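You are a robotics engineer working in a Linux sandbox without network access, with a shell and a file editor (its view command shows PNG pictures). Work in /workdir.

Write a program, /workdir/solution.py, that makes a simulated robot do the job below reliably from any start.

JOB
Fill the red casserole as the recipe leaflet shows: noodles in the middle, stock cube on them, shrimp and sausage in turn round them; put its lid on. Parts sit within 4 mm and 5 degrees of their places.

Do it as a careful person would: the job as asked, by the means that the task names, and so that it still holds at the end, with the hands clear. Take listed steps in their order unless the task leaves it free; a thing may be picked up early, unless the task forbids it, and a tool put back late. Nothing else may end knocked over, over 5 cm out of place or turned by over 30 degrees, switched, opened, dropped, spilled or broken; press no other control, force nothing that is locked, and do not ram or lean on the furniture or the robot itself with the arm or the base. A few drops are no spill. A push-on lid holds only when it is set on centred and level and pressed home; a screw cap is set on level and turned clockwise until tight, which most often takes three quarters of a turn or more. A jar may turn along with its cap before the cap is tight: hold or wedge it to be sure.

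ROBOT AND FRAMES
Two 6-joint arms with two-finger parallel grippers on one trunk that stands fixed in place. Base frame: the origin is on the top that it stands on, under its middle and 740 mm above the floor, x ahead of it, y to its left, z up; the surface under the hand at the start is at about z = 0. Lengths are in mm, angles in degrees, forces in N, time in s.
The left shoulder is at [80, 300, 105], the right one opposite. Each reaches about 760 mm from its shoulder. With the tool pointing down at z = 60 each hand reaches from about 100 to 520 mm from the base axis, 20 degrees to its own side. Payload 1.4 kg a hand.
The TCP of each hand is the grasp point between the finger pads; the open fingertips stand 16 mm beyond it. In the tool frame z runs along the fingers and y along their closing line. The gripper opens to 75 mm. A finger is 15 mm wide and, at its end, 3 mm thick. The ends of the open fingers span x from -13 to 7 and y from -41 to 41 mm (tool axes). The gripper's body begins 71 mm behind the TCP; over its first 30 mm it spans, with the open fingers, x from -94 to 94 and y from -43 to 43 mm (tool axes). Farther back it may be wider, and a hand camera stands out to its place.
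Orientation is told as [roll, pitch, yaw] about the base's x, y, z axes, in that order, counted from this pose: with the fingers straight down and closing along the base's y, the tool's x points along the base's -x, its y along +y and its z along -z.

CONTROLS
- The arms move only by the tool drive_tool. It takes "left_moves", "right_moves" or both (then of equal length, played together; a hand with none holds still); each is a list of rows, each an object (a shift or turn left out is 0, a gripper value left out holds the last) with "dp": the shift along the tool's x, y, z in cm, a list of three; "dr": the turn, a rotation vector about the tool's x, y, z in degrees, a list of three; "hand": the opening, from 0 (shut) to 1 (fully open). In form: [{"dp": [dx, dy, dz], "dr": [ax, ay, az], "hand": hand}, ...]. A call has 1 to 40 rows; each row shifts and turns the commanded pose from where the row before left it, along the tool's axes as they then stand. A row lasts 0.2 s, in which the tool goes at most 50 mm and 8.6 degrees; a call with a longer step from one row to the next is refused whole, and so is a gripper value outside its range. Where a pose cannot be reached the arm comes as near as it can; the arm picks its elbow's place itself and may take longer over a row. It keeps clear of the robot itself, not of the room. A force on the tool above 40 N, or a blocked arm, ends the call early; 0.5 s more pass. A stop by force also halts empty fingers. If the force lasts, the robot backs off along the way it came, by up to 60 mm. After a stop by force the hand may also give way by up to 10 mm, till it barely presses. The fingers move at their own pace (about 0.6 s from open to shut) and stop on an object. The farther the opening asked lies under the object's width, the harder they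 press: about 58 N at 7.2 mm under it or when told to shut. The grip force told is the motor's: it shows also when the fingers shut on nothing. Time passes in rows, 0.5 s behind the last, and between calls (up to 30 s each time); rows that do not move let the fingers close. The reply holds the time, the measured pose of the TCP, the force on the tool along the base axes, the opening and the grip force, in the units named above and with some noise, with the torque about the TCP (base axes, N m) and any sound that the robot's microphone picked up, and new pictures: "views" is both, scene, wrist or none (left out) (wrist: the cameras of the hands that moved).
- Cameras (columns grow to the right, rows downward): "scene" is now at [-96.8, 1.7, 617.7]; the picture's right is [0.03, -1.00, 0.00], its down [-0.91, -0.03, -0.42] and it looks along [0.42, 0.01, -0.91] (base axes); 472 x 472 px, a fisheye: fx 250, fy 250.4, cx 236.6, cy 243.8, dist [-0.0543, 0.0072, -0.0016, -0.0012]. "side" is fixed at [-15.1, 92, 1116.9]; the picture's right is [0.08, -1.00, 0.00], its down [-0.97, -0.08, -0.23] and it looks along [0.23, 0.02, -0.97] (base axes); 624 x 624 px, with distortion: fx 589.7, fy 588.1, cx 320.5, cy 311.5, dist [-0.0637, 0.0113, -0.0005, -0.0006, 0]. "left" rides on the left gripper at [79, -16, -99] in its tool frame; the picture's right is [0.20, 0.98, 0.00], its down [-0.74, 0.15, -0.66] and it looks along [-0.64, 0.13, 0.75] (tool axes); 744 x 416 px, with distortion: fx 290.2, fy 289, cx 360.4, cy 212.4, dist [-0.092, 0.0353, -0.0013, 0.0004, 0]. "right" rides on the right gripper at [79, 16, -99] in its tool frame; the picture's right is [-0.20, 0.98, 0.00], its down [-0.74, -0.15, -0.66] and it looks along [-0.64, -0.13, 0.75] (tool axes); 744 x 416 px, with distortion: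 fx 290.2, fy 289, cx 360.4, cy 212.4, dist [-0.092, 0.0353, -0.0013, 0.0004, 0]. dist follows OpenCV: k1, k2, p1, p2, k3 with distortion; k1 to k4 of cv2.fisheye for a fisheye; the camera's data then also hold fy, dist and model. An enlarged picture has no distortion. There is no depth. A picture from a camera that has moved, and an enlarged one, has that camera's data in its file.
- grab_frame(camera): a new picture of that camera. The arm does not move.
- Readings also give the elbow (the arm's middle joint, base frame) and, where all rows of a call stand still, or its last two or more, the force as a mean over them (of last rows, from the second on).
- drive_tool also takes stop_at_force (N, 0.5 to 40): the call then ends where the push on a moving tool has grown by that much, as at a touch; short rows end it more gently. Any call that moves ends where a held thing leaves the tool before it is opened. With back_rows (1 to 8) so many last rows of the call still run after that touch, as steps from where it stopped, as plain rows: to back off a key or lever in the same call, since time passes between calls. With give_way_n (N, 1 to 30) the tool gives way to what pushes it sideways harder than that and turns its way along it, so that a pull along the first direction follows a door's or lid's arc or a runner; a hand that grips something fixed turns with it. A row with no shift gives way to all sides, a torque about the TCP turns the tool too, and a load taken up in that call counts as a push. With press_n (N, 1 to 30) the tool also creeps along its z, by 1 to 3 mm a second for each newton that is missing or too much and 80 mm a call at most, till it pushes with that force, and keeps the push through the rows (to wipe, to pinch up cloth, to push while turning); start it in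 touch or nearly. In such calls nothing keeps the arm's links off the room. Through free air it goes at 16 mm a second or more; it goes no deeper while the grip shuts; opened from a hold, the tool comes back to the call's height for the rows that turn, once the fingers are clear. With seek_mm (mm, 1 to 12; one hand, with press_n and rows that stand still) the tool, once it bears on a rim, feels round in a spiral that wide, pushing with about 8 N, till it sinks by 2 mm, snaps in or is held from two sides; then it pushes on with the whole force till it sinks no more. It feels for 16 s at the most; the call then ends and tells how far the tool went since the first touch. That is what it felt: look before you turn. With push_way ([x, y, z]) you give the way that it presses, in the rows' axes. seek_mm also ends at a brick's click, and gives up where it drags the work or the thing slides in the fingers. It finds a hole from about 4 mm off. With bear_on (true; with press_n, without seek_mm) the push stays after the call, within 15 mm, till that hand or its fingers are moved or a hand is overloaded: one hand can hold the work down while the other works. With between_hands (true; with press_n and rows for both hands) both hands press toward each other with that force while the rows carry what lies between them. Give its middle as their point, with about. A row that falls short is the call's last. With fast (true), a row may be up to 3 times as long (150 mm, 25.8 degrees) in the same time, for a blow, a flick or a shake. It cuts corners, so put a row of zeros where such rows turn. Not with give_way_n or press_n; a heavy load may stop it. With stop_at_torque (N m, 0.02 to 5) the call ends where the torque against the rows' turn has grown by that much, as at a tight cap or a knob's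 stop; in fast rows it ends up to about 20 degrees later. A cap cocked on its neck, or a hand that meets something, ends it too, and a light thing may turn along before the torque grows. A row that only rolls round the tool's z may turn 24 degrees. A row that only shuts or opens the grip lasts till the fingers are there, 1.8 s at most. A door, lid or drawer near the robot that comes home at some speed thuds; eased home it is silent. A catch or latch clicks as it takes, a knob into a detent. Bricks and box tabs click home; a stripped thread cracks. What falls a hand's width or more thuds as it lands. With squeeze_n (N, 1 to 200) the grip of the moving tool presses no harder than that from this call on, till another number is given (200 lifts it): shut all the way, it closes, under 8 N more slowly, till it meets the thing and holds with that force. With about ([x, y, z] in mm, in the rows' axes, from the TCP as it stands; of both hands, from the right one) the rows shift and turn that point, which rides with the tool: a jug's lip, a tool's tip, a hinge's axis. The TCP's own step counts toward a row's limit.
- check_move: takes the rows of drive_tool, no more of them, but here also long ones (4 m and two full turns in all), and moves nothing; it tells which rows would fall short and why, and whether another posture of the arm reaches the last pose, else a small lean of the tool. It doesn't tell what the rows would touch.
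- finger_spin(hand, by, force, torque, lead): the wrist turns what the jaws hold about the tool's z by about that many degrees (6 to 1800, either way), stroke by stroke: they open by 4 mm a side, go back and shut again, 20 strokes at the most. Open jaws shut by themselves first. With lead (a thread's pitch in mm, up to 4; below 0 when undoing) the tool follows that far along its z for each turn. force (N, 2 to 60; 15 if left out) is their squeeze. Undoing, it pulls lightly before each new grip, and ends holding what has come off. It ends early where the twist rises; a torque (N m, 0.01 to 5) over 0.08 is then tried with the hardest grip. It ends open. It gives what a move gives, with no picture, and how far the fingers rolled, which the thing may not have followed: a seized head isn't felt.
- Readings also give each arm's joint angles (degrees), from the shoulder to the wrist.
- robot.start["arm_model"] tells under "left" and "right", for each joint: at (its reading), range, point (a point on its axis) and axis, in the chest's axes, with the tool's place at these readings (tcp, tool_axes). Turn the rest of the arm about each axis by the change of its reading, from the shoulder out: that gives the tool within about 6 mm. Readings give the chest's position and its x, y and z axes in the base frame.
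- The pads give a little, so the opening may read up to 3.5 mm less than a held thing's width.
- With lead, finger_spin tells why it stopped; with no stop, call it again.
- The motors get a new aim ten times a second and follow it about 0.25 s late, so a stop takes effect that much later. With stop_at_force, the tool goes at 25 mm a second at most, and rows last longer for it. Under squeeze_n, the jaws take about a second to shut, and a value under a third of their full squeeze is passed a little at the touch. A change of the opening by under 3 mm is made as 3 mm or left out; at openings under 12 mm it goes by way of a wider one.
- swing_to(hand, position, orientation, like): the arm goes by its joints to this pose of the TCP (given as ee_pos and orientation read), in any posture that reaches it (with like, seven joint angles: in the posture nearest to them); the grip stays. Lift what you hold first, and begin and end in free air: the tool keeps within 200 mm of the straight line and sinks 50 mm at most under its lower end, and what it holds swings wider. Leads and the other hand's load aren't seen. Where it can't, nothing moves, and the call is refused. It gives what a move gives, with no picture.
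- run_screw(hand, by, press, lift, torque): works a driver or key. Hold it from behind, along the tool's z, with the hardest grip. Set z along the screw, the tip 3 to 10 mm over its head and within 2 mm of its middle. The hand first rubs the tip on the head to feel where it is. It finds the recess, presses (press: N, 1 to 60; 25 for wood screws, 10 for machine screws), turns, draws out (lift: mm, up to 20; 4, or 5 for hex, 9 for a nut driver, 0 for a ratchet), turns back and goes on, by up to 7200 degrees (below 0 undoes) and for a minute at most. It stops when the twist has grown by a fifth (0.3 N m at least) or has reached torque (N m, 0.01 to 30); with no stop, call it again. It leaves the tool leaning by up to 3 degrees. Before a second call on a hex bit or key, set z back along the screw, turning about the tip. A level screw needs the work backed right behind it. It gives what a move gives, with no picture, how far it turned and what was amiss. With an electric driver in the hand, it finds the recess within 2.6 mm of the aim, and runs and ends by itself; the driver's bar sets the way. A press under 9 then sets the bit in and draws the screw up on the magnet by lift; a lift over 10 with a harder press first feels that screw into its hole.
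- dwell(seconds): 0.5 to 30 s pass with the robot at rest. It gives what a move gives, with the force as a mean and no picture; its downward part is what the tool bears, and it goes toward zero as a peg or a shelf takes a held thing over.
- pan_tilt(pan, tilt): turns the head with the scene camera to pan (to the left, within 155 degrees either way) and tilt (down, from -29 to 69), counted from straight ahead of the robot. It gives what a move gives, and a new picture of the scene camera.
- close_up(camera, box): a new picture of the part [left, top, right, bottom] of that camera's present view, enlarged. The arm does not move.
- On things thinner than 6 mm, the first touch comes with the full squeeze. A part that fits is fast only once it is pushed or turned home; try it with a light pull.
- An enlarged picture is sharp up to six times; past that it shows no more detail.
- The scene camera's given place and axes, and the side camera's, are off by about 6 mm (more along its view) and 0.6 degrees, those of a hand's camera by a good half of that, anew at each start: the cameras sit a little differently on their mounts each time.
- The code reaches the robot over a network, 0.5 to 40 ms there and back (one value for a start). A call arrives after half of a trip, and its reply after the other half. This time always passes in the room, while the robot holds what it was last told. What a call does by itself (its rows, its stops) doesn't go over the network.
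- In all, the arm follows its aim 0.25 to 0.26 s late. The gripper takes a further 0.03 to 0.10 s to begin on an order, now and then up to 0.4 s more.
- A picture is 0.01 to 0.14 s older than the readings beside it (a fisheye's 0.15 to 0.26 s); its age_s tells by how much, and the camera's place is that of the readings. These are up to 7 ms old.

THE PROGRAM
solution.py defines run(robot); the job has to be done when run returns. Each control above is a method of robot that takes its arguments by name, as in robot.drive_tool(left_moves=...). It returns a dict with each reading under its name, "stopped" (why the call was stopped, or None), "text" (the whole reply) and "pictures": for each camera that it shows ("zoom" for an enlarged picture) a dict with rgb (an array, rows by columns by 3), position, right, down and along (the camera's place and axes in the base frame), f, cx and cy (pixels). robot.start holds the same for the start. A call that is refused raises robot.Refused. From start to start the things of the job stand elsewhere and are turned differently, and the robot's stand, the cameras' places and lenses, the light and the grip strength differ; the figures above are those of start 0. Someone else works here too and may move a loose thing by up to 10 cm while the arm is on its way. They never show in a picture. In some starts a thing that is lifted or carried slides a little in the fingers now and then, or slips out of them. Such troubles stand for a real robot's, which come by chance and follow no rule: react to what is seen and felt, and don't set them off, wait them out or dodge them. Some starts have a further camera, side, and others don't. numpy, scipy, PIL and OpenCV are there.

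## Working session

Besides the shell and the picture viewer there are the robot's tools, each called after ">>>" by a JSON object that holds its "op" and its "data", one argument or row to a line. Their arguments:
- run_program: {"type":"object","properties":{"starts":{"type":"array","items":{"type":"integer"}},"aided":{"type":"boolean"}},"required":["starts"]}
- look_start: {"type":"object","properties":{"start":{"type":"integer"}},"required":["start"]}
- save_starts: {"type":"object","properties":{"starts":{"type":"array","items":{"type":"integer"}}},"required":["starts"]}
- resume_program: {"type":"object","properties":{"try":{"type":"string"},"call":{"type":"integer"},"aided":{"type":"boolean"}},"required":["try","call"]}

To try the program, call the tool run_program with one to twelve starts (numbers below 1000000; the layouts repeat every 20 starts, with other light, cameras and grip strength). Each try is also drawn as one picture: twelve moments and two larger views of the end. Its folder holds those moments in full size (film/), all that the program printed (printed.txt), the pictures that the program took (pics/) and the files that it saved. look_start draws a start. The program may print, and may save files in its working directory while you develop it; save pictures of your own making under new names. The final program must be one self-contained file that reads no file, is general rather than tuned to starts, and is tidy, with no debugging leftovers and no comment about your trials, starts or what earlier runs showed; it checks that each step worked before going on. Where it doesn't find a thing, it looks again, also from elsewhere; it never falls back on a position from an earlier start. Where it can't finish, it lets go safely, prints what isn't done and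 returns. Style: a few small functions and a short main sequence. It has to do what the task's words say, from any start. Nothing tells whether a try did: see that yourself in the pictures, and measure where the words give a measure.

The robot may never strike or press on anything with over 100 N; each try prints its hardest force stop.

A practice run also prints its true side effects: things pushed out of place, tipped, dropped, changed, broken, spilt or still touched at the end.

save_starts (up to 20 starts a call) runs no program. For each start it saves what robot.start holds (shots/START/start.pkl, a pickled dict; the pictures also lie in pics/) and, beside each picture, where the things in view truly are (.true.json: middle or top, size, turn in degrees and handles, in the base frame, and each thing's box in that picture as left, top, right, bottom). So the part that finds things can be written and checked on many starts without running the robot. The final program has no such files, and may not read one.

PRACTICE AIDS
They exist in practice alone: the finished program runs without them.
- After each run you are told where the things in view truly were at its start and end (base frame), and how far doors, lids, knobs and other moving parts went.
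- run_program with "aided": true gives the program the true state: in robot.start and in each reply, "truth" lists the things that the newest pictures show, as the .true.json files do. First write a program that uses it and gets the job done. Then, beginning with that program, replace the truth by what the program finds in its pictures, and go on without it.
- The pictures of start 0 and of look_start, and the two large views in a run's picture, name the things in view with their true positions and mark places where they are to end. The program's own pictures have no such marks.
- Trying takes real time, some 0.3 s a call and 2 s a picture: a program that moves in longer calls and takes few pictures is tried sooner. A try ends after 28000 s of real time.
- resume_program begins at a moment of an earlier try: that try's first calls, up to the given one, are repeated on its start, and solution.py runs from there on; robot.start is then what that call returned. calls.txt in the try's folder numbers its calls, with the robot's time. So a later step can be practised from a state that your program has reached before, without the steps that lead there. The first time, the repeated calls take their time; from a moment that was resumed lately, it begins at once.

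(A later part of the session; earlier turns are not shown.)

View /workdir/v/side1.png

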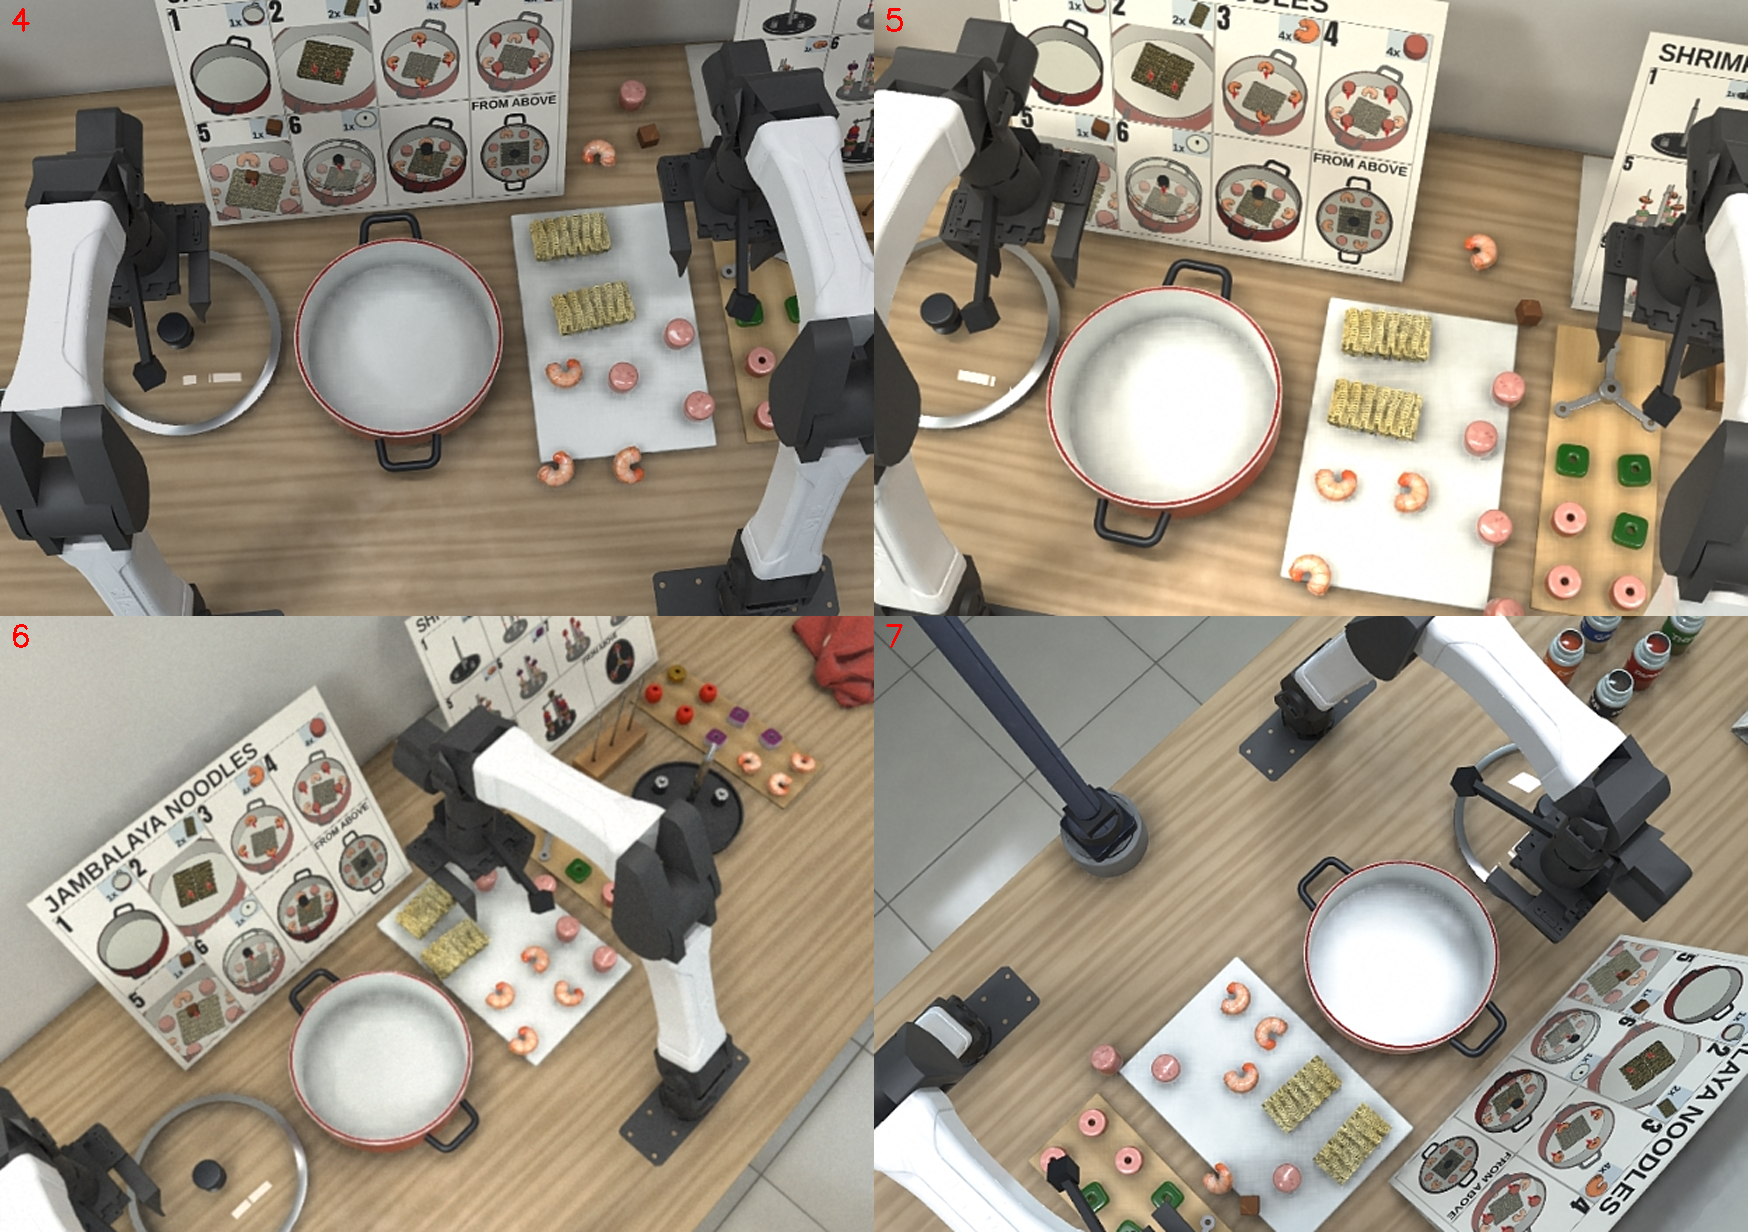

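View /workdir/v/side3.png

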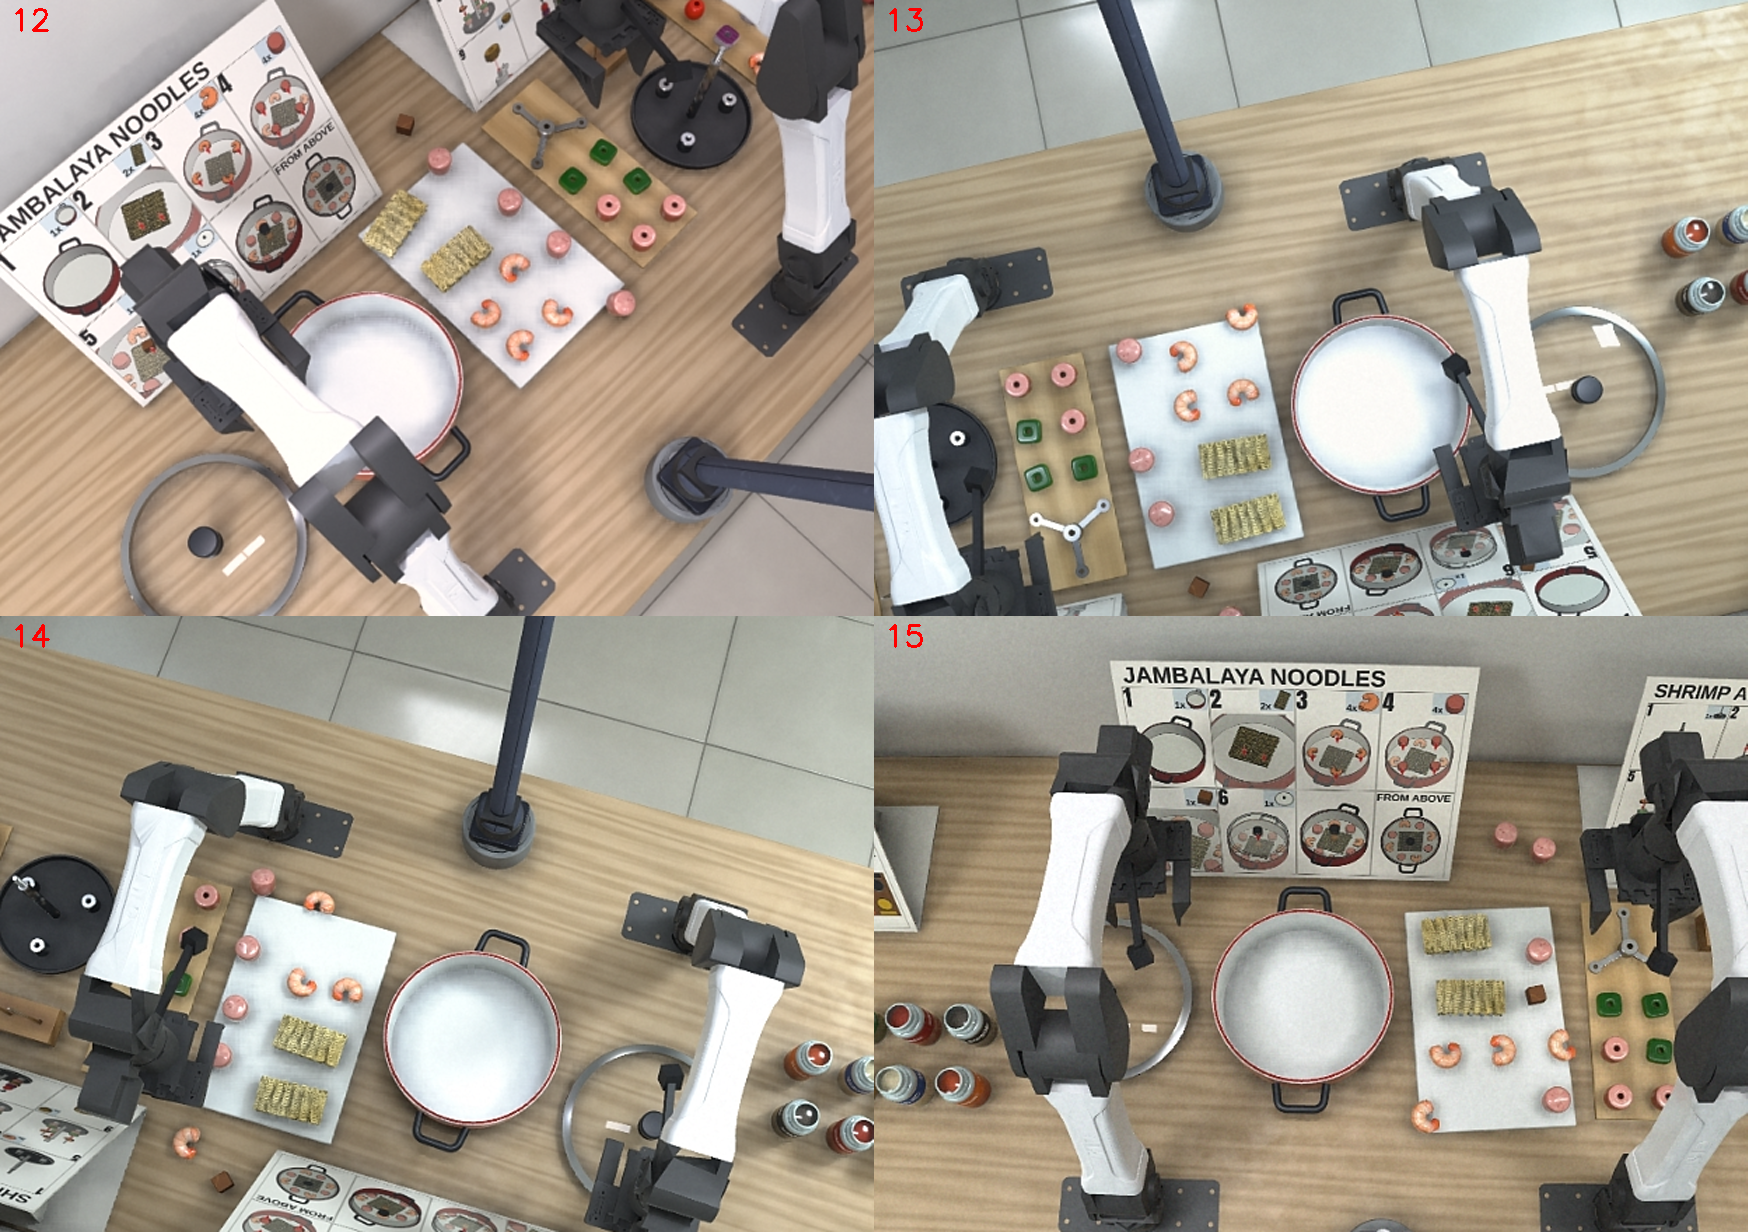

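>>> {"op": "look_start", "data": {
  "start": 23
}}

```text
clock: 0.0
left_ee_pos: [398.6, 292.3, 116.2]
left_orientation: [-1.2, 0.1, 0.5]
left_force: [-0.1, -0.1, -0.2]
left_torque: [-0.06, 0.01, 0.0]
left_opening: 75.0
left_finger_force: 0.1
left_joint angles: [0.5, 24.8, 0.0, 76.3, 79.0, 88.8, 1.0]
left_elbow: [191.0, 298.9, 345.0]
right_ee_pos: [399.7, -292.5, 122.5]
right_orientation: [1.2, 0.4, -0.6]
right_force: [-0.6, 0.3, -0.6]
right_torque: [0.01, -0.03, 0.03]
right_opening: 75.0
right_finger_force: 0.0
right_joint angles: [0.5, 25.6, 0.0, 73.8, 81.0, 88.8, 1.1]
right_elbow: [194.0, -298.8, 342.9]
chest position: [-0.1, -0.1, 105.0]
chest axes: [[1.0, 0.0, 0.0], [0.0, 1.0, 0.0], [0.0, 0.0, 1.0]]
head pan, tilt: [6.2, 68.8]
pictures: runs/002_start23/pics/000_scene.png, runs/002_start23/pics/000_right.png, runs/002_start23/pics/000_left.png, runs/002_start23/pics/000_side.png
```

```bash
cd /workdir; cat > solution.py <<'E'
import numpy as np
def run(robot):
    r=robot.pan_tilt(pan=10, tilt=45)
    print(r['text'])
    print({k:v for k,v in r['pictures']['scene'].items() if k!='rgb'})
    P=robot.start['pictures']
    if 'side' in P:
        for b in ([300,100,420,230],[200,100,320,230],[350,165,415,225]):
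            r=robot.close_up(camera='side',box=b)
            print(r['text'])
            print({k:(v if k!='rgb' else v.shape) for k,v in r['pictures']['zoom'].items()})
    r=robot.pan_tilt(pan=0, tilt=65)
    r=robot.close_up(camera='scene',box=[130,130,370,330])
    print({k:(v if k!='rgb' else v.shape) for k,v in r['pictures']['zoom'].items()})
    r=robot.close_up(camera='scene',box=[200,70,280,150])
    print({k:(v if k!='rgb' else v.shape) for k,v in r['pictures']['zoom'].items()})
    print(robot.start.get('truth'))
E
```

```text
(no output)
```

>>> {"op": "run_program", "data": {
  "starts": [0],
  "aided": true
}}

```text
start 0: the program ran to its end; ended at 3 s after 7 calls; force stops 0; side effects: none; picture: runs/003_start0/film.png
truly, at the start (base frame, mm): red casserole middle [271.0, 150.0, 34.0], turned -90.0 degrees; boiled shrimp middle [155.0, -26.0, 16.0], turned -69.0 degrees; smoked sausage chunk middle [89.0, -162.0, 17.0], turned -84.0 degrees; boiled shrimp middle [121.0, -96.0, 16.0], turned 137.0 degrees; smoked sausage chunk middle [212.0, -174.0, 23.0], turned -115.0 degrees; boiled shrimp middle [211.0, -24.0, 16.0], turned 91.0 degrees; smoked sausage chunk middle [311.0, -167.0, 23.0], turned 121.0 degrees; boiled shrimp middle [215.0, -99.0, 16.0], turned 171.0 degrees; smoked sausage chunk middle [273.0, -97.0, 23.0], turned -4.0 degrees; half noodle block middle [571.0, -150.0, 12.0], turned 147.0 degrees; half noodle block middle [363.0, -69.0, 21.0], turned -111.0 degrees; stock cube middle [365.0, -204.0, 11.0], turned 9.0 degrees; casserole lid middle [247.0, 407.0, 29.0], turned 87.0 degrees; three-armed spreader middle [369.0, -285.0, 14.0], turned -90.0 degrees; steel skewer middle [383.0, -407.0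, 70.0], turned -90.0 degrees; green pepper square middle [277.0, -316.0, 11.0], turned -81.0 degrees
truly, at the end (base frame, mm): red casserole middle [271.0, 150.0, 34.0], turned -90.0 degrees; boiled shrimp middle [155.0, -26.0, 16.0], turned -69.0 degrees; smoked sausage chunk middle [89.0, -162.0, 17.0], turned -84.0 degrees; boiled shrimp middle [121.0, -96.0, 16.0], turned 137.0 degrees; smoked sausage chunk middle [212.0, -174.0, 23.0], turned -115.0 degrees; boiled shrimp middle [211.0, -24.0, 16.0], turned 91.0 degrees; smoked sausage chunk middle [311.0, -167.0, 23.0], turned 121.0 degrees; boiled shrimp middle [215.0, -99.0, 16.0], turned 171.0 degrees; smoked sausage chunk middle [273.0, -97.0, 23.0], turned -4.0 degrees; half noodle block middle [571.0, -150.0, 12.0], turned 147.0 degrees; half noodle block middle [363.0, -69.0, 21.0], turned -111.0 degrees; stock cube middle [365.0, -204.0, 11.0], turned 9.0 degrees; casserole lid middle [247.0, 407.0, 29.0], turned 87.0 degrees; three-armed spreader middle [369.0, -285.0, 14.0], turned -90.0 degrees; steel skewer middle [383.0, -407.0, 70.0], turned -90.0 degrees; green pepper square middle [277.0, -316.0, 11.0], turned -81.0 degrees
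'down': array([-9.056e-01, -2.000e-04, -4.241e-01]), 'along': array([ 4.241e-01,  1.000e-04, -9.056e-01]), 'f': 979.3, 'cx': 218.4, 'cy': 860.2, 'age_s': 0.209, 'rgb': (472, 472, 3)}
[{'name': 'red casserole', 'centre': [271.0, 150.0, 34.0], 'size': [225.0, 303.0, 68.0], 'yaw': -90.0, 'tilt': 0, 'foot_top_z': [0.0, 68.0]}, {'name': 'boiled shrimp', 'centre': [155.0, -26.0, 16.0], 'size': [41.0, 33.0, 15.0], 'yaw': -69.0, 'tilt': 0, 'foot_top_z': [9.0, 24.0]}, {'name': 'smoked sausage chunk', 'centre': [89.0, -162.0, 17.0], 'size': [33.0, 33.0, 28.0], 'yaw': -84.0, 'tilt': 90, 'foot_top_z': [-6.0, 39.0]}, {'name': 'boiled shrimp', 'centre': [121.0, -96.0, 16.0], 'size': [41.0, 33.0, 15.0], 'yaw': 137.0, 'tilt': 0, 'foot_top_z': [9.0, 24.0]}, {'name': 'smoked sausage chunk', 'centre': [212.0, -174.0, 23.0], 'size': [33.0, 33.0, 28.0], 'yaw': -115.0, 'tilt': 0, 'foot_top_z': [9.0, 37.0]}, {'name': 'boiled shrimp', 'centre': [211.0, -24.0, 16.0], 'size': [41.0, 33.0, 15.0], 'yaw': 91.0, 'tilt': 0, 'foot_top_z': [9.0, 24.0]}, {'name': 'smoked sausage chunk', 'centre': [311.0, -167.0, 23.0], 'size': [33.0, 33.0, 28.0], 'yaw': 121.0, 'tilt': 0, 'foot_top_z': [9.0, 37.0]}, {'name': 'boiled shrimp', 'centre': [215.0, -99.0, 16.0], 'size': [41.0, 33.0, 15.0], 'yaw': 171.0, 'tilt': 0, 'foot_top_z': [9.0, 24.0]}, {'name': 'smoked sausage chunk', 'centre': [273.0, -97.0, 23.0], 'size': [33.0, 33.0, 28.0], 'yaw': -4.0, 'tilt': 0, 'foot_top_z': [9.0, 37.0]}, {'name': 'half noodle block', 'centre': [571.0, -150.0, 12.0], 'size': [46.0, 90.0, 24.0], 'yaw': 147.0, 'tilt': 0, 'foot_top_z': [0.0, 24.0]}, {'name': 'half noodle block', 'centre': [363.0, -69.0, 21.0], 'size': [46.0, 90.0, 24.0], 'yaw': -111.0, 'tilt': 0, 'foot_top_z': [9.0, 33.0]}, {'name': 'stock cube', 'centre': [365.0, -204.0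, 11.0], 'size': [21.0, 21.0, 19.0], 'yaw': 9.0, 'tilt': 90, 'foot_top_z': [0.0, 21.0]}, {'name': 'casserole lid', 'centre': [247.0, 407.0, 29.0], 'size': [226.0, 226.0, 58.0], 'yaw': 87.0, 'tilt': 0, 'foot_top_z': [0.0, 58.0], 'handles': [[247.0, 407.0, 52.0]]}, {'name': 'three-armed spreader', 'centre': [369.0, -285.0, 14.0], 'size': [106.0, 95.0, 15.0], 'yaw': -90.0, 'tilt': 0, 'foot_top_z': [6.0, 21.0]}, {'name': 'steel skewer', 'centre': [383.0, -407.0, 70.0], 'size': [5.0, 5.0, 130.0], 'yaw': -90.0, 'tilt': 2, 'foot_top_z': [5.0, 135.0]}, {'name': 'green pepper square', 'centre': [277.0, -316.0, 11.0], 'size': [32.0, 32.0, 10.0], 'yaw': -81.0, 'tilt': 0, 'foot_top_z': [6.0, 16.0]}]
```

View /workdir/runs/002_start23/pics/000_scene.png

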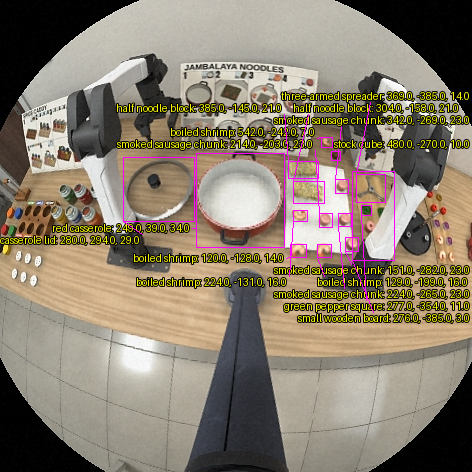

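```bash
cd /workdir; ls runs/003_start0 runs/003_start0/pics; cat runs/003_start0/printed.txt | cut -c1-400 | head -60; cat runs/003_start0/calls.txt
```

```text
runs/003_start0:
calls.txt
film
film.png
pics
printed.txt
solution.py

runs/003_start0/pics:
000_left.json
000_left.png
000_right.json
000_right.png
000_scene.json
000_scene.png
000_side.json
000_side.png
001_scene.json
001_scene.png
002_zoom.json
002_zoom.png
003_zoom.json
003_zoom.png
004_zoom.json
004_zoom.png
005_scene.json
005_scene.png
006_zoom.json
006_zoom.png
007_zoom.json
007_zoom.png
clock: 1.3
left_ee_pos: [399.1, 291.3, 116.4]
left_orientation: [-1.3, 0.0, 0.2]
left_force: [0.5, 0.5, -1.2]
left_torque: [0.04, -0.02, 0.01]
left_opening: 75.0
left_finger_force: 0.1
left_joint angles: [0.7, 24.9, 0.0, 76.1, 79.0, 88.7, 0.9]
left_elbow: [190.9, 298.0, 343.9]
right_ee_pos: [399.8, -291.8, 123.0]
right_orientation: [1.3, 0.3, -0.4]
right_force: [0.2, -0.3, -0.6]
right_torque: [-0.03, -0.01, 0.01]
right_opening: 75.0
right_finger_force: 0.1
right_joint angles: [0.6, 25.4, 0.0, 73.9, 80.9, 88.7, 1.1]
right_elbow: [193.1, -299.2, 344.0]
chest position: [0.1, -0.1, 105.0]
chest axes: [[1.0, 0.0, 0.0], [0.0, 1.0, 0.0], [0.0, 0.0, 1.0]]
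head pan, tilt: [10.0, 45.1]
{'position': array([-75.9,  14.8, 643.8]), 'right': array([ 0.1739, -0.9848,  0.    ]), 'down': array([-0.697 , -0.1231, -0.7065]), 'along': array([ 0.6957,  0.1228, -0.7078]), 'f': 250.0, 'cx': 236.6, 'cy': 243.8, 'fy': 250.4, 'dist': array([-0.0543,  0.0072, -0.0016, -0.0012]), 'model': 'fisheye', 'age_s': 0.235}
4.71 times; it has an f, cx and cy of its own
{'position': array([ -15.1,   92. , 1116.9]), 'right': array([ 0.0781, -0.9969,  0.    ]), 'down': array([-0.9708, -0.0761, -0.2277]), 'along': array([ 0.227 ,  0.0178, -0.9737]), 'f': 2780.4, 'cx': 123.6, 'cy': 1009.7, 'age_s': 0.064, 'rgb': (624, 624, 3)}
4.71 times; it has an f, cx and cy of its own
{'position': array([ -15.1,   92. , 1116.9]), 'right': array([ 0.0781, -0.9969,  0.    ]), 'down': array([-0.9708, -0.0761, -0.2277]), 'along': array([ 0.227 ,  0.0178, -0.9737]), 'f': 2780.4, 'cx': 599.8, 'cy': 1009.7, 'age_s': 0.094, 'rgb': (624, 624, 3)}
9.53 times; it has an f, cx and cy of its own
{'position': array([ -15.1,   92. , 1116.9]), 'right': array([ 0.0781, -0.9969,  0.    ]), 'down': array([-0.9708, -0.0761, -0.2277]), 'along': array([ 0.227 ,  0.0178, -0.9737]), 'f': 5618.2, 'cx': -281.5, 'cy': 1428.9, 'age_s': 0.057, 'rgb': (624, 624, 3)}
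{'position': array([-96.7,   0. , 617.8]), 'right': array([ 3.e-04, -1.e+00,  0.e+00]), 'down': array([-9.056e-01, -2.000e-04, -4.241e-01]), 'along': array([ 4.241e-01,  1.000e-04, -9.056e-01]), 'f': 402.0, 'cx': 203.2, 'cy': 267.5, 'age_s': 0.212, 'rgb': (472, 472, 3)}
{'position': array([-96.7,   0. , 617.8]), 'right': array([ 3.e-04, -1.e+00,  0.e+00]), 'down': array([-9.056e-01, -2.000e-04, -4.241e-01]), 'along': array([ 4.241e-01,  1.000e-04, -9.056e-01]), 'f': 979.3, 'cx': 218.4, 'cy': 860.2, 'age_s': 0.209, 'rgb': (472, 472, 3)}
[{'name': 'red casserole', 'centre': [271.0, 150.0, 34.0], 'size': [225.0, 303.0, 68.0], 'yaw': -90.0, 'tilt': 0, 'foot_top_z': [0.0, 68.0]}, {'name': 'boiled shrimp', 'centre': [155.0, -26.0, 16.0], 'size': [41.0, 33.0, 15.0], 'yaw': -69.0, 'tilt': 0, 'foot_top_z': [9.0, 24.0]}, {'name': 'smoked sausage chunk', 'centre': [89.0, -162.0, 17.0], 'size': [33.0, 33.0, 28.0], 'yaw': -84.0, 'tilt': 90, 
1 1.3 s pan_tilt
2 1.3 s close_up
3 1.3 s close_up
4 1.4 s close_up
5 2.6 s pan_tilt
6 2.6 s close_up
7 2.7 s close_up
```

```bash
cd /workdir; python3 -c "
import cv2, numpy as np
p='runs/003_start0/pics/'
a=[cv2.imread(p+f'00{i}_zoom.png') for i in (2,4,6,7)]
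a=[cv2.resize(x,(700,700),interpolation=cv2.INTER_CUBIC) for x in a]
cv2.imwrite('v/a.png',np.vstack([np.hstack(a[:2]),np.hstack(a[2:])]))
"
```

```text
(no output)
```

View /workdir/v/a.png

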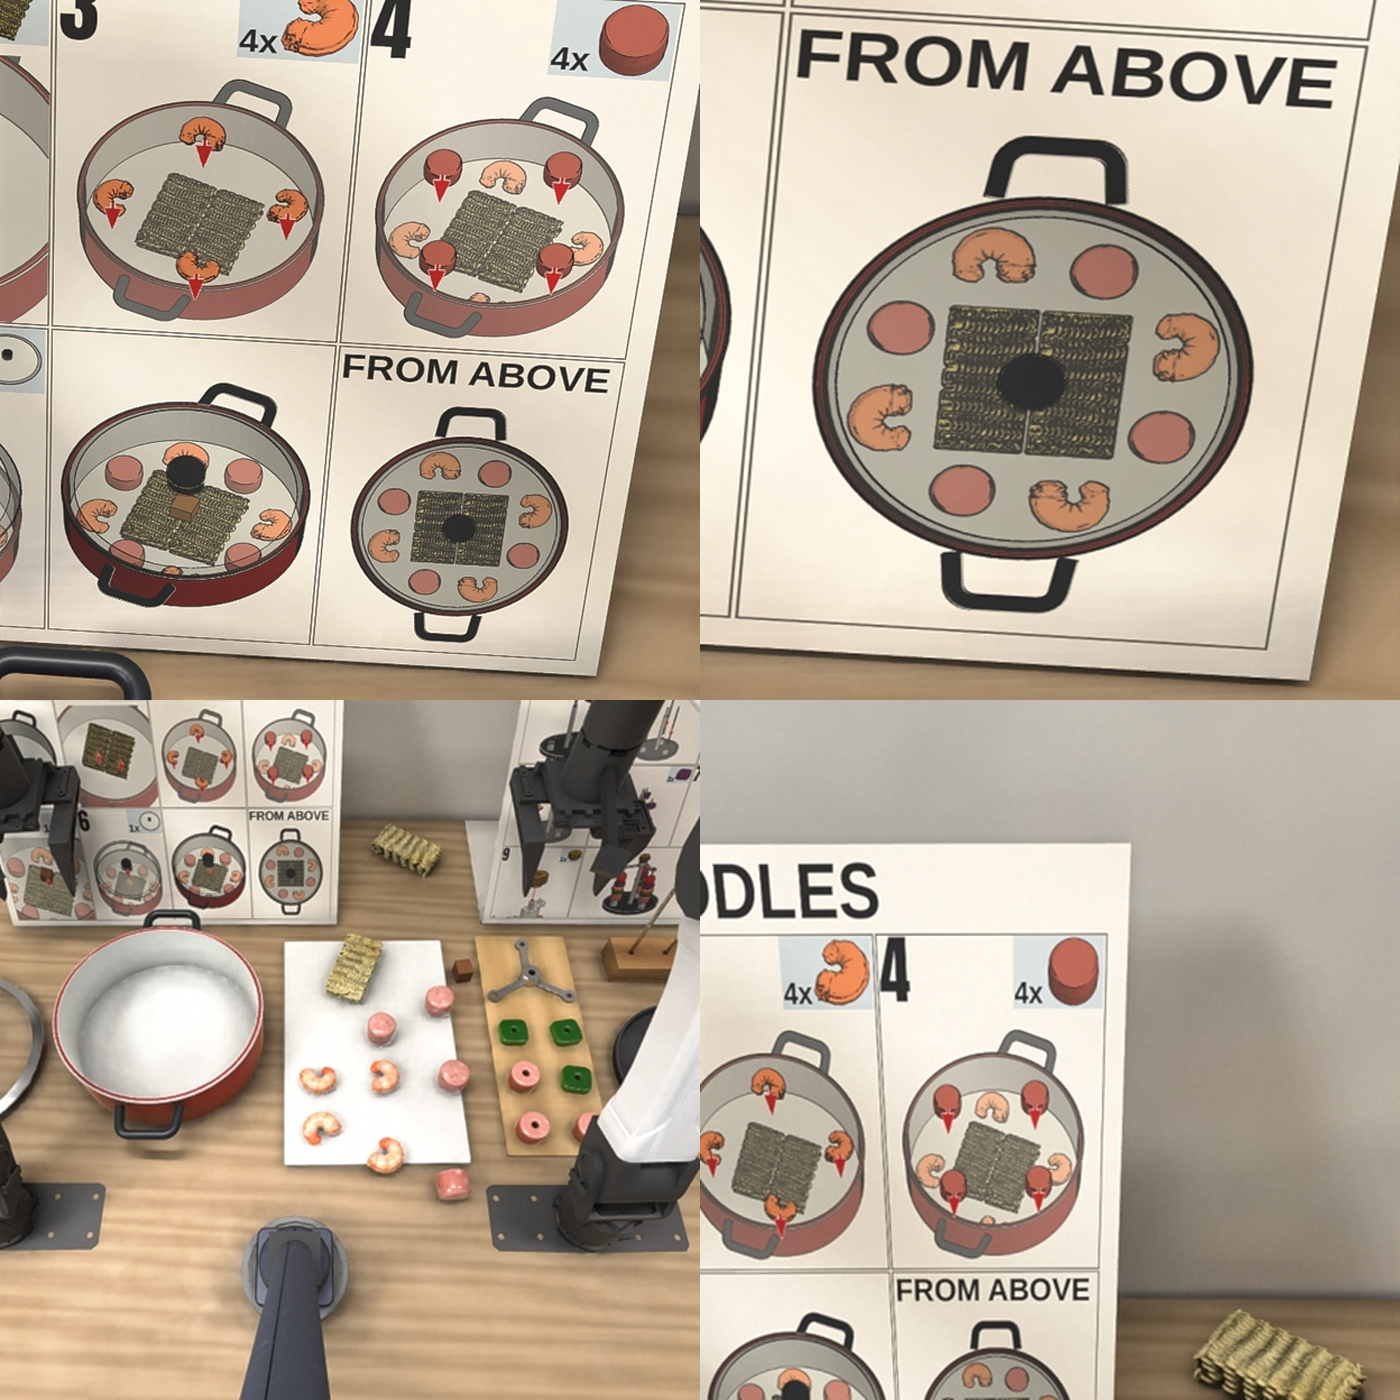

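```bash
cd /workdir; cat > solution.py <<'E'
import numpy as np
def run(robot):
    for c in ([182,163],[246,158],[308,150],[370,145],[237,78],[303,72],[372,66],[168,85]):
        r=robot.close_up(camera='side',box=[c[0]-48,c[1]-48,c[0]+48,c[1]+48])
    r=robot.close_up(camera='side',box=[100,0,430,220])
    r=robot.close_up(camera='right',box=[200,100,500,300])
    print(r['text'],r['pictures']['zoom']['rgb'].shape)
    r=robot.close_up(camera='right',box=[300,100,400,200])
    print(r['text'],r['pictures']['zoom']['rgb'].shape)
    r=robot.close_up(camera='right',box=[0,0,744,416])
    print(r['text'],r['pictures']['zoom']['rgb'].shape)
    r=robot.close_up(camera='scene',box=[300,100,400,150])
    print(r['text'],r['pictures']['zoom']['rgb'].shape)
E
```

```text
(no output)
```

>>> {"op": "run_program", "data": {
  "starts": [4]
}}

```text
start 4: the program ran to its end; ended at 0 s after 13 calls; force stops 0; side effects: none; picture: runs/004_start4/film.png
truly, at the start (base frame, mm): red casserole middle [371.0, 50.0, 34.0], turned -90.0 degrees; boiled shrimp middle [214.0, -110.0, 12.0], turned 120.0 degrees; smoked sausage chunk middle [269.0, -274.0, 23.0], turned 86.0 degrees; boiled shrimp middle [213.0, -189.0, 12.0], turned -2.0 degrees; smoked sausage chunk middle [355.0, -265.0, 23.0], turned -160.0 degrees; boiled shrimp middle [324.0, -131.0, 16.0], turned 90.0 degrees; smoked sausage chunk middle [310.0, -194.0, 23.0], turned -1.0 degrees; boiled shrimp middle [597.0, -211.0, 7.0], turned -117.0 degrees; smoked sausage chunk middle [667.0, -259.0, 14.0], turned -6.0 degrees; half noodle block middle [396.0, -173.0, 21.0], turned 7.0 degrees; half noodle block middle [486.0, -158.0, 21.0], turned 3.0 degrees; stock cube middle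 [613.0, -272.0, 10.0], turned 11.0 degrees; casserole lid middle [407.0, 297.0, 29.0], turned -87.0 degrees; green pepper square middle [377.0, -354.0, 11.0], turned -90.0 degrees; sausage round middle [315.0, -354.0, 17.0], turned -81.0 degrees; small wooden board middle [376.0, -385.0, 3.0], turned -90.0 degrees
truly, at the end (base frame, mm): red casserole middle [371.0, 50.0, 34.0], turned -90.0 degrees; boiled shrimp middle [214.0, -110.0, 12.0], turned 120.0 degrees; smoked sausage chunk middle [269.0, -274.0, 23.0], turned 86.0 degrees; boiled shrimp middle [213.0, -189.0, 12.0], turned -2.0 degrees; smoked sausage chunk middle [355.0, -265.0, 23.0], turned -160.0 degrees; boiled shrimp middle [324.0, -131.0, 16.0], turned 90.0 degrees; smoked sausage chunk middle [310.0, -194.0, 23.0], turned -1.0 degrees; boiled shrimp middle [597.0, -211.0, 7.0], turned -117.0 degrees; smoked sausage chunk middle [667.0, -259.0, 14.0], turned -6.0 degrees; half noodle block middle [396.0, -173.0, 21.0], turned 7.0 degrees; half noodle block middle [486.0, -158.0, 21.0], turned 3.0 degrees; stock cube middle [613.0, -272.0, 10.0], turned 11.0 degrees; casserole lid middle [407.0, 297.0, 29.0], turned -87.0 degrees; green pepper square middle [377.0, -354.0, 11.0], turned -90.0 degrees; sausage round middle [315.0, -354.0, 17.0], turned -81.0 degrees; small wooden board middle [376.0, -385.0, 3.0], turned -90.0 degrees
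2.00 times; it has an f, cx and cy of its own (417, 744, 3)
4.08 times; it has an f, cx and cy of its own (417, 744, 3)
0.95 times; it has an f, cx and cy of its own (417, 744, 3)
2.75 times; it has an f, cx and cy of its own (472, 472, 3)
```

```bash
cd /workdir; python3 -c "
import cv2, numpy as np
p='runs/004_start4/pics/'
a=[cv2.imread(p+f'00{i}_zoom.png') for i in (5,6,7,1,3,4)]
cv2.imwrite('v/a.png',np.vstack([np.hstack(a[:3]),np.hstack(a[3:])]))
"; cat runs/004_start4/pics/004_zoom.json
```

```text
{"position": [41.5, 31.0, 1111.0], "right": [-0.1032, -0.9947, 0.0], "down": [-0.9635, 0.0999, -0.2484], "along": [0.2471, -0.0256, -0.9686], "f": 4591.5, "cx": -7.1, "cy": 1385.1, "age_s": 0.117}
```

View /workdir/v/a.png

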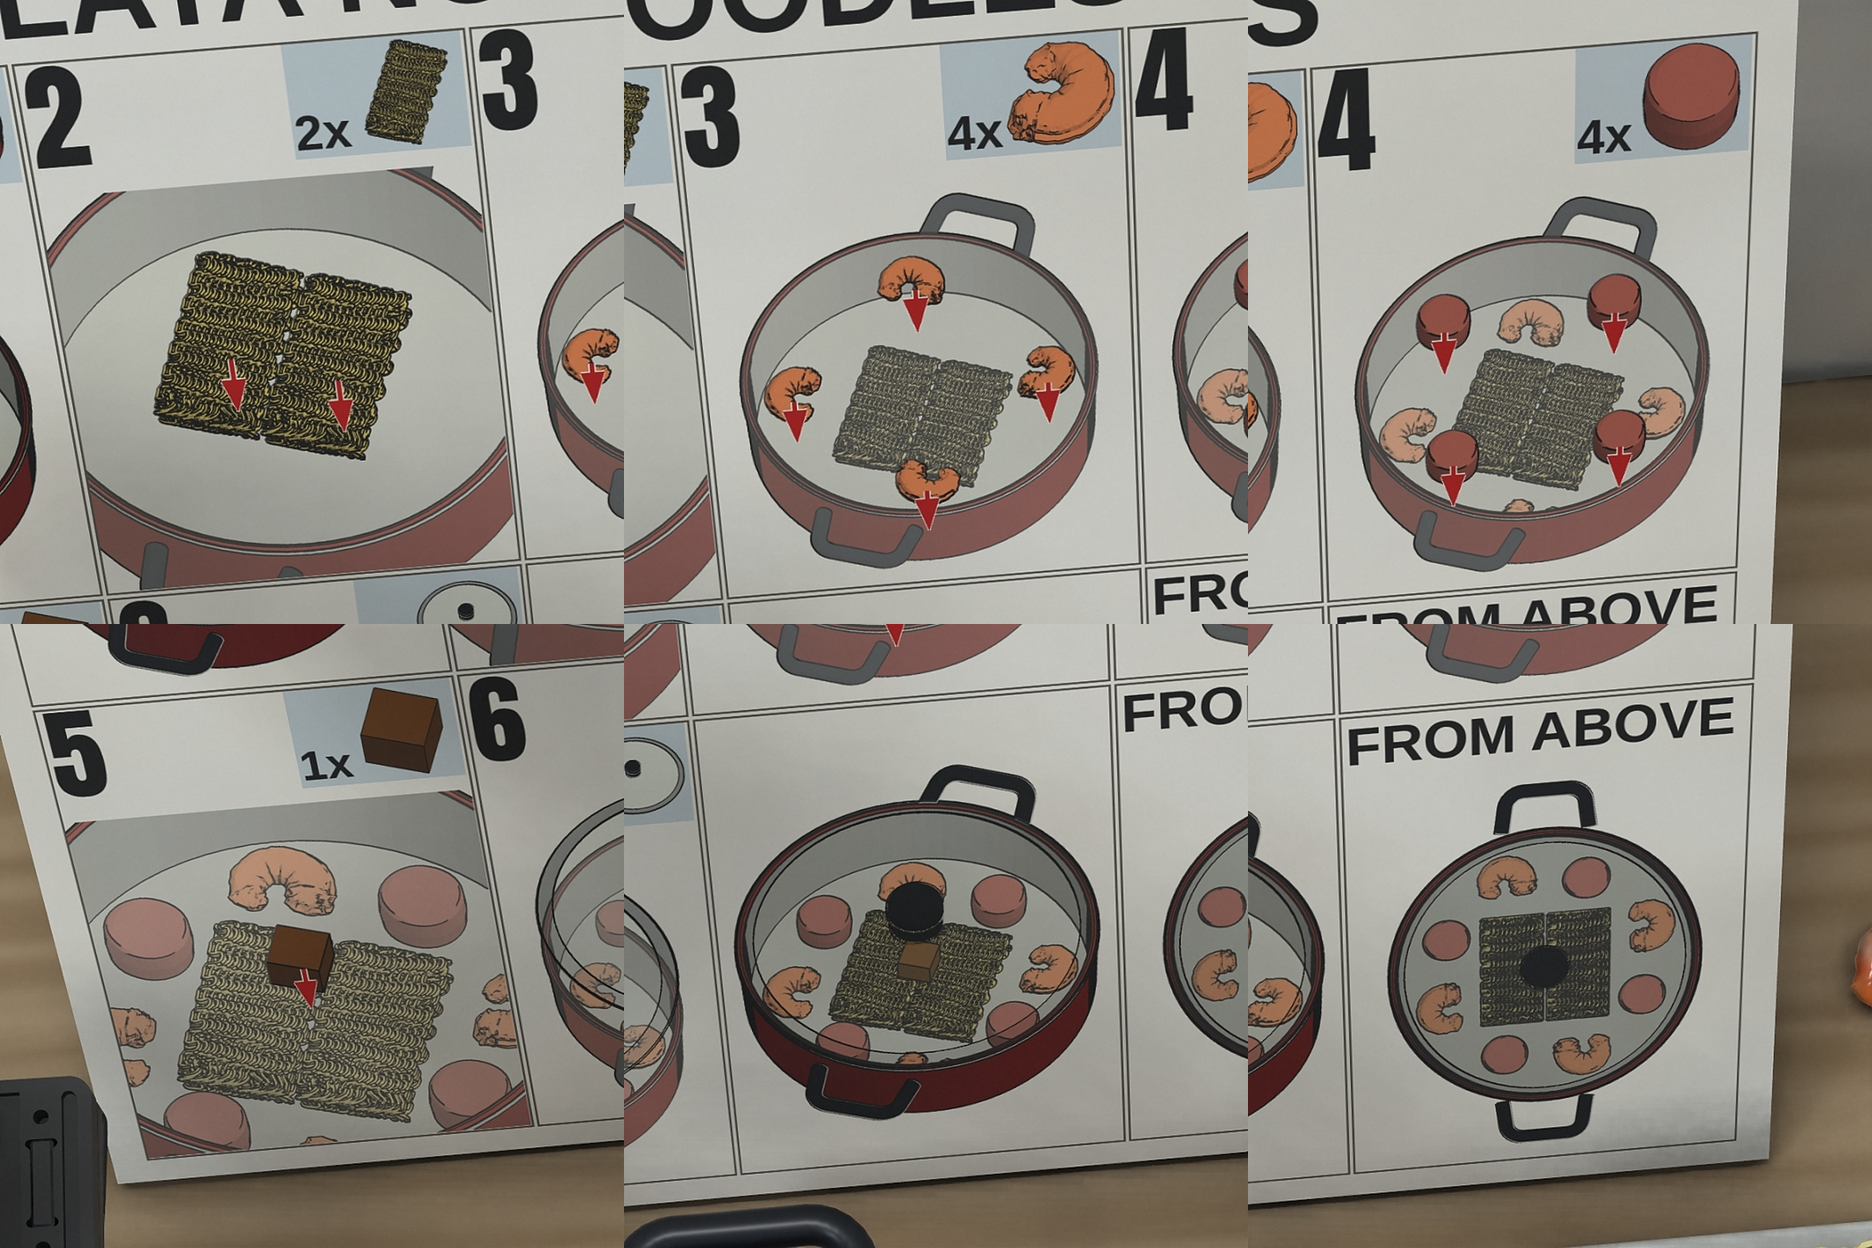

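```bash
cd /workdir; cat > leaf.py <<'E'
import cv2, numpy as np
from scipy.optimize import least_squares
from scipy.ndimage import map_coordinates
def fitline(g,p,q,w=3):
    p=np.array(p,float);q=np.array(q,float);d=(q-p)/np.linalg.norm(q-p);n=np.array([-d[1],d[0]])
    pts=[]
    for t in np.linspace(.08,.92,80):
        c=p+t*(q-p);s=np.arange(-w,w+.01,.1)
        v=map_coordinates(g,[c[1]+s*n[1],c[0]+s*n[0]],order=3)
        pts.append(c+n*s[np.argmin(v)])
    vx,vy,x,y=cv2.fitLine(np.array(pts,np.float32),cv2.DIST_HUBER,0,.01,.01).ravel()
    return np.cross([x,y,1],[x+vx,y+vy,1])
def rect(path,c,W=1200,H=1500):
    im=cv2.imread(path);g=cv2.cvtColor(im,cv2.COLOR_BGR2GRAY).astype(float)
    for _ in range(2):
        L=[fitline(g,c[i],c[(i+1)%4],2.5) for i in range(4)]
        c=[np.cross(L[i-1],L[i]) for i in range(4)];c=[x[:2]/x[2] for x in c]
    print(np.round(c,1))
    Hm=cv2.getPerspectiveTransform(np.float32(c),np.float32([[0,0],[W,0],[W,H],[0,H]]))
    return cv2.warpPerspective(im,Hm,(W,H),flags=cv2.INTER_CUBIC)
if __name__=='__main__':
    a=rect('runs/004_start4/pics/004_zoom.png',[(91,95),(505,60),(488,515),(106,548)])
    cv2.imwrite('v/above.png',a)
    k=624/700
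    b=rect('runs/003_start0/pics/004_zoom.png',[(93*k,14*k),(668*k,46*k),(566*k,649*k),(37*k,617*k)])
    cv2.imwrite('v/above_b.png',b)
    cv2.imwrite('v/a.png',cv2.resize(np.hstack([a,b]),None,fx=.75,fy=.75))
E
python3 leaf.py
```

```text
[[ 91.5  94.3]
 [504.5  59.4]
 [486.9 515.6]
 [106.1 548.9]]
[[ 80.8  11.3]
 [594.1  41.3]
 [504.  578.1]
 [ 32.1 549.8]]
```

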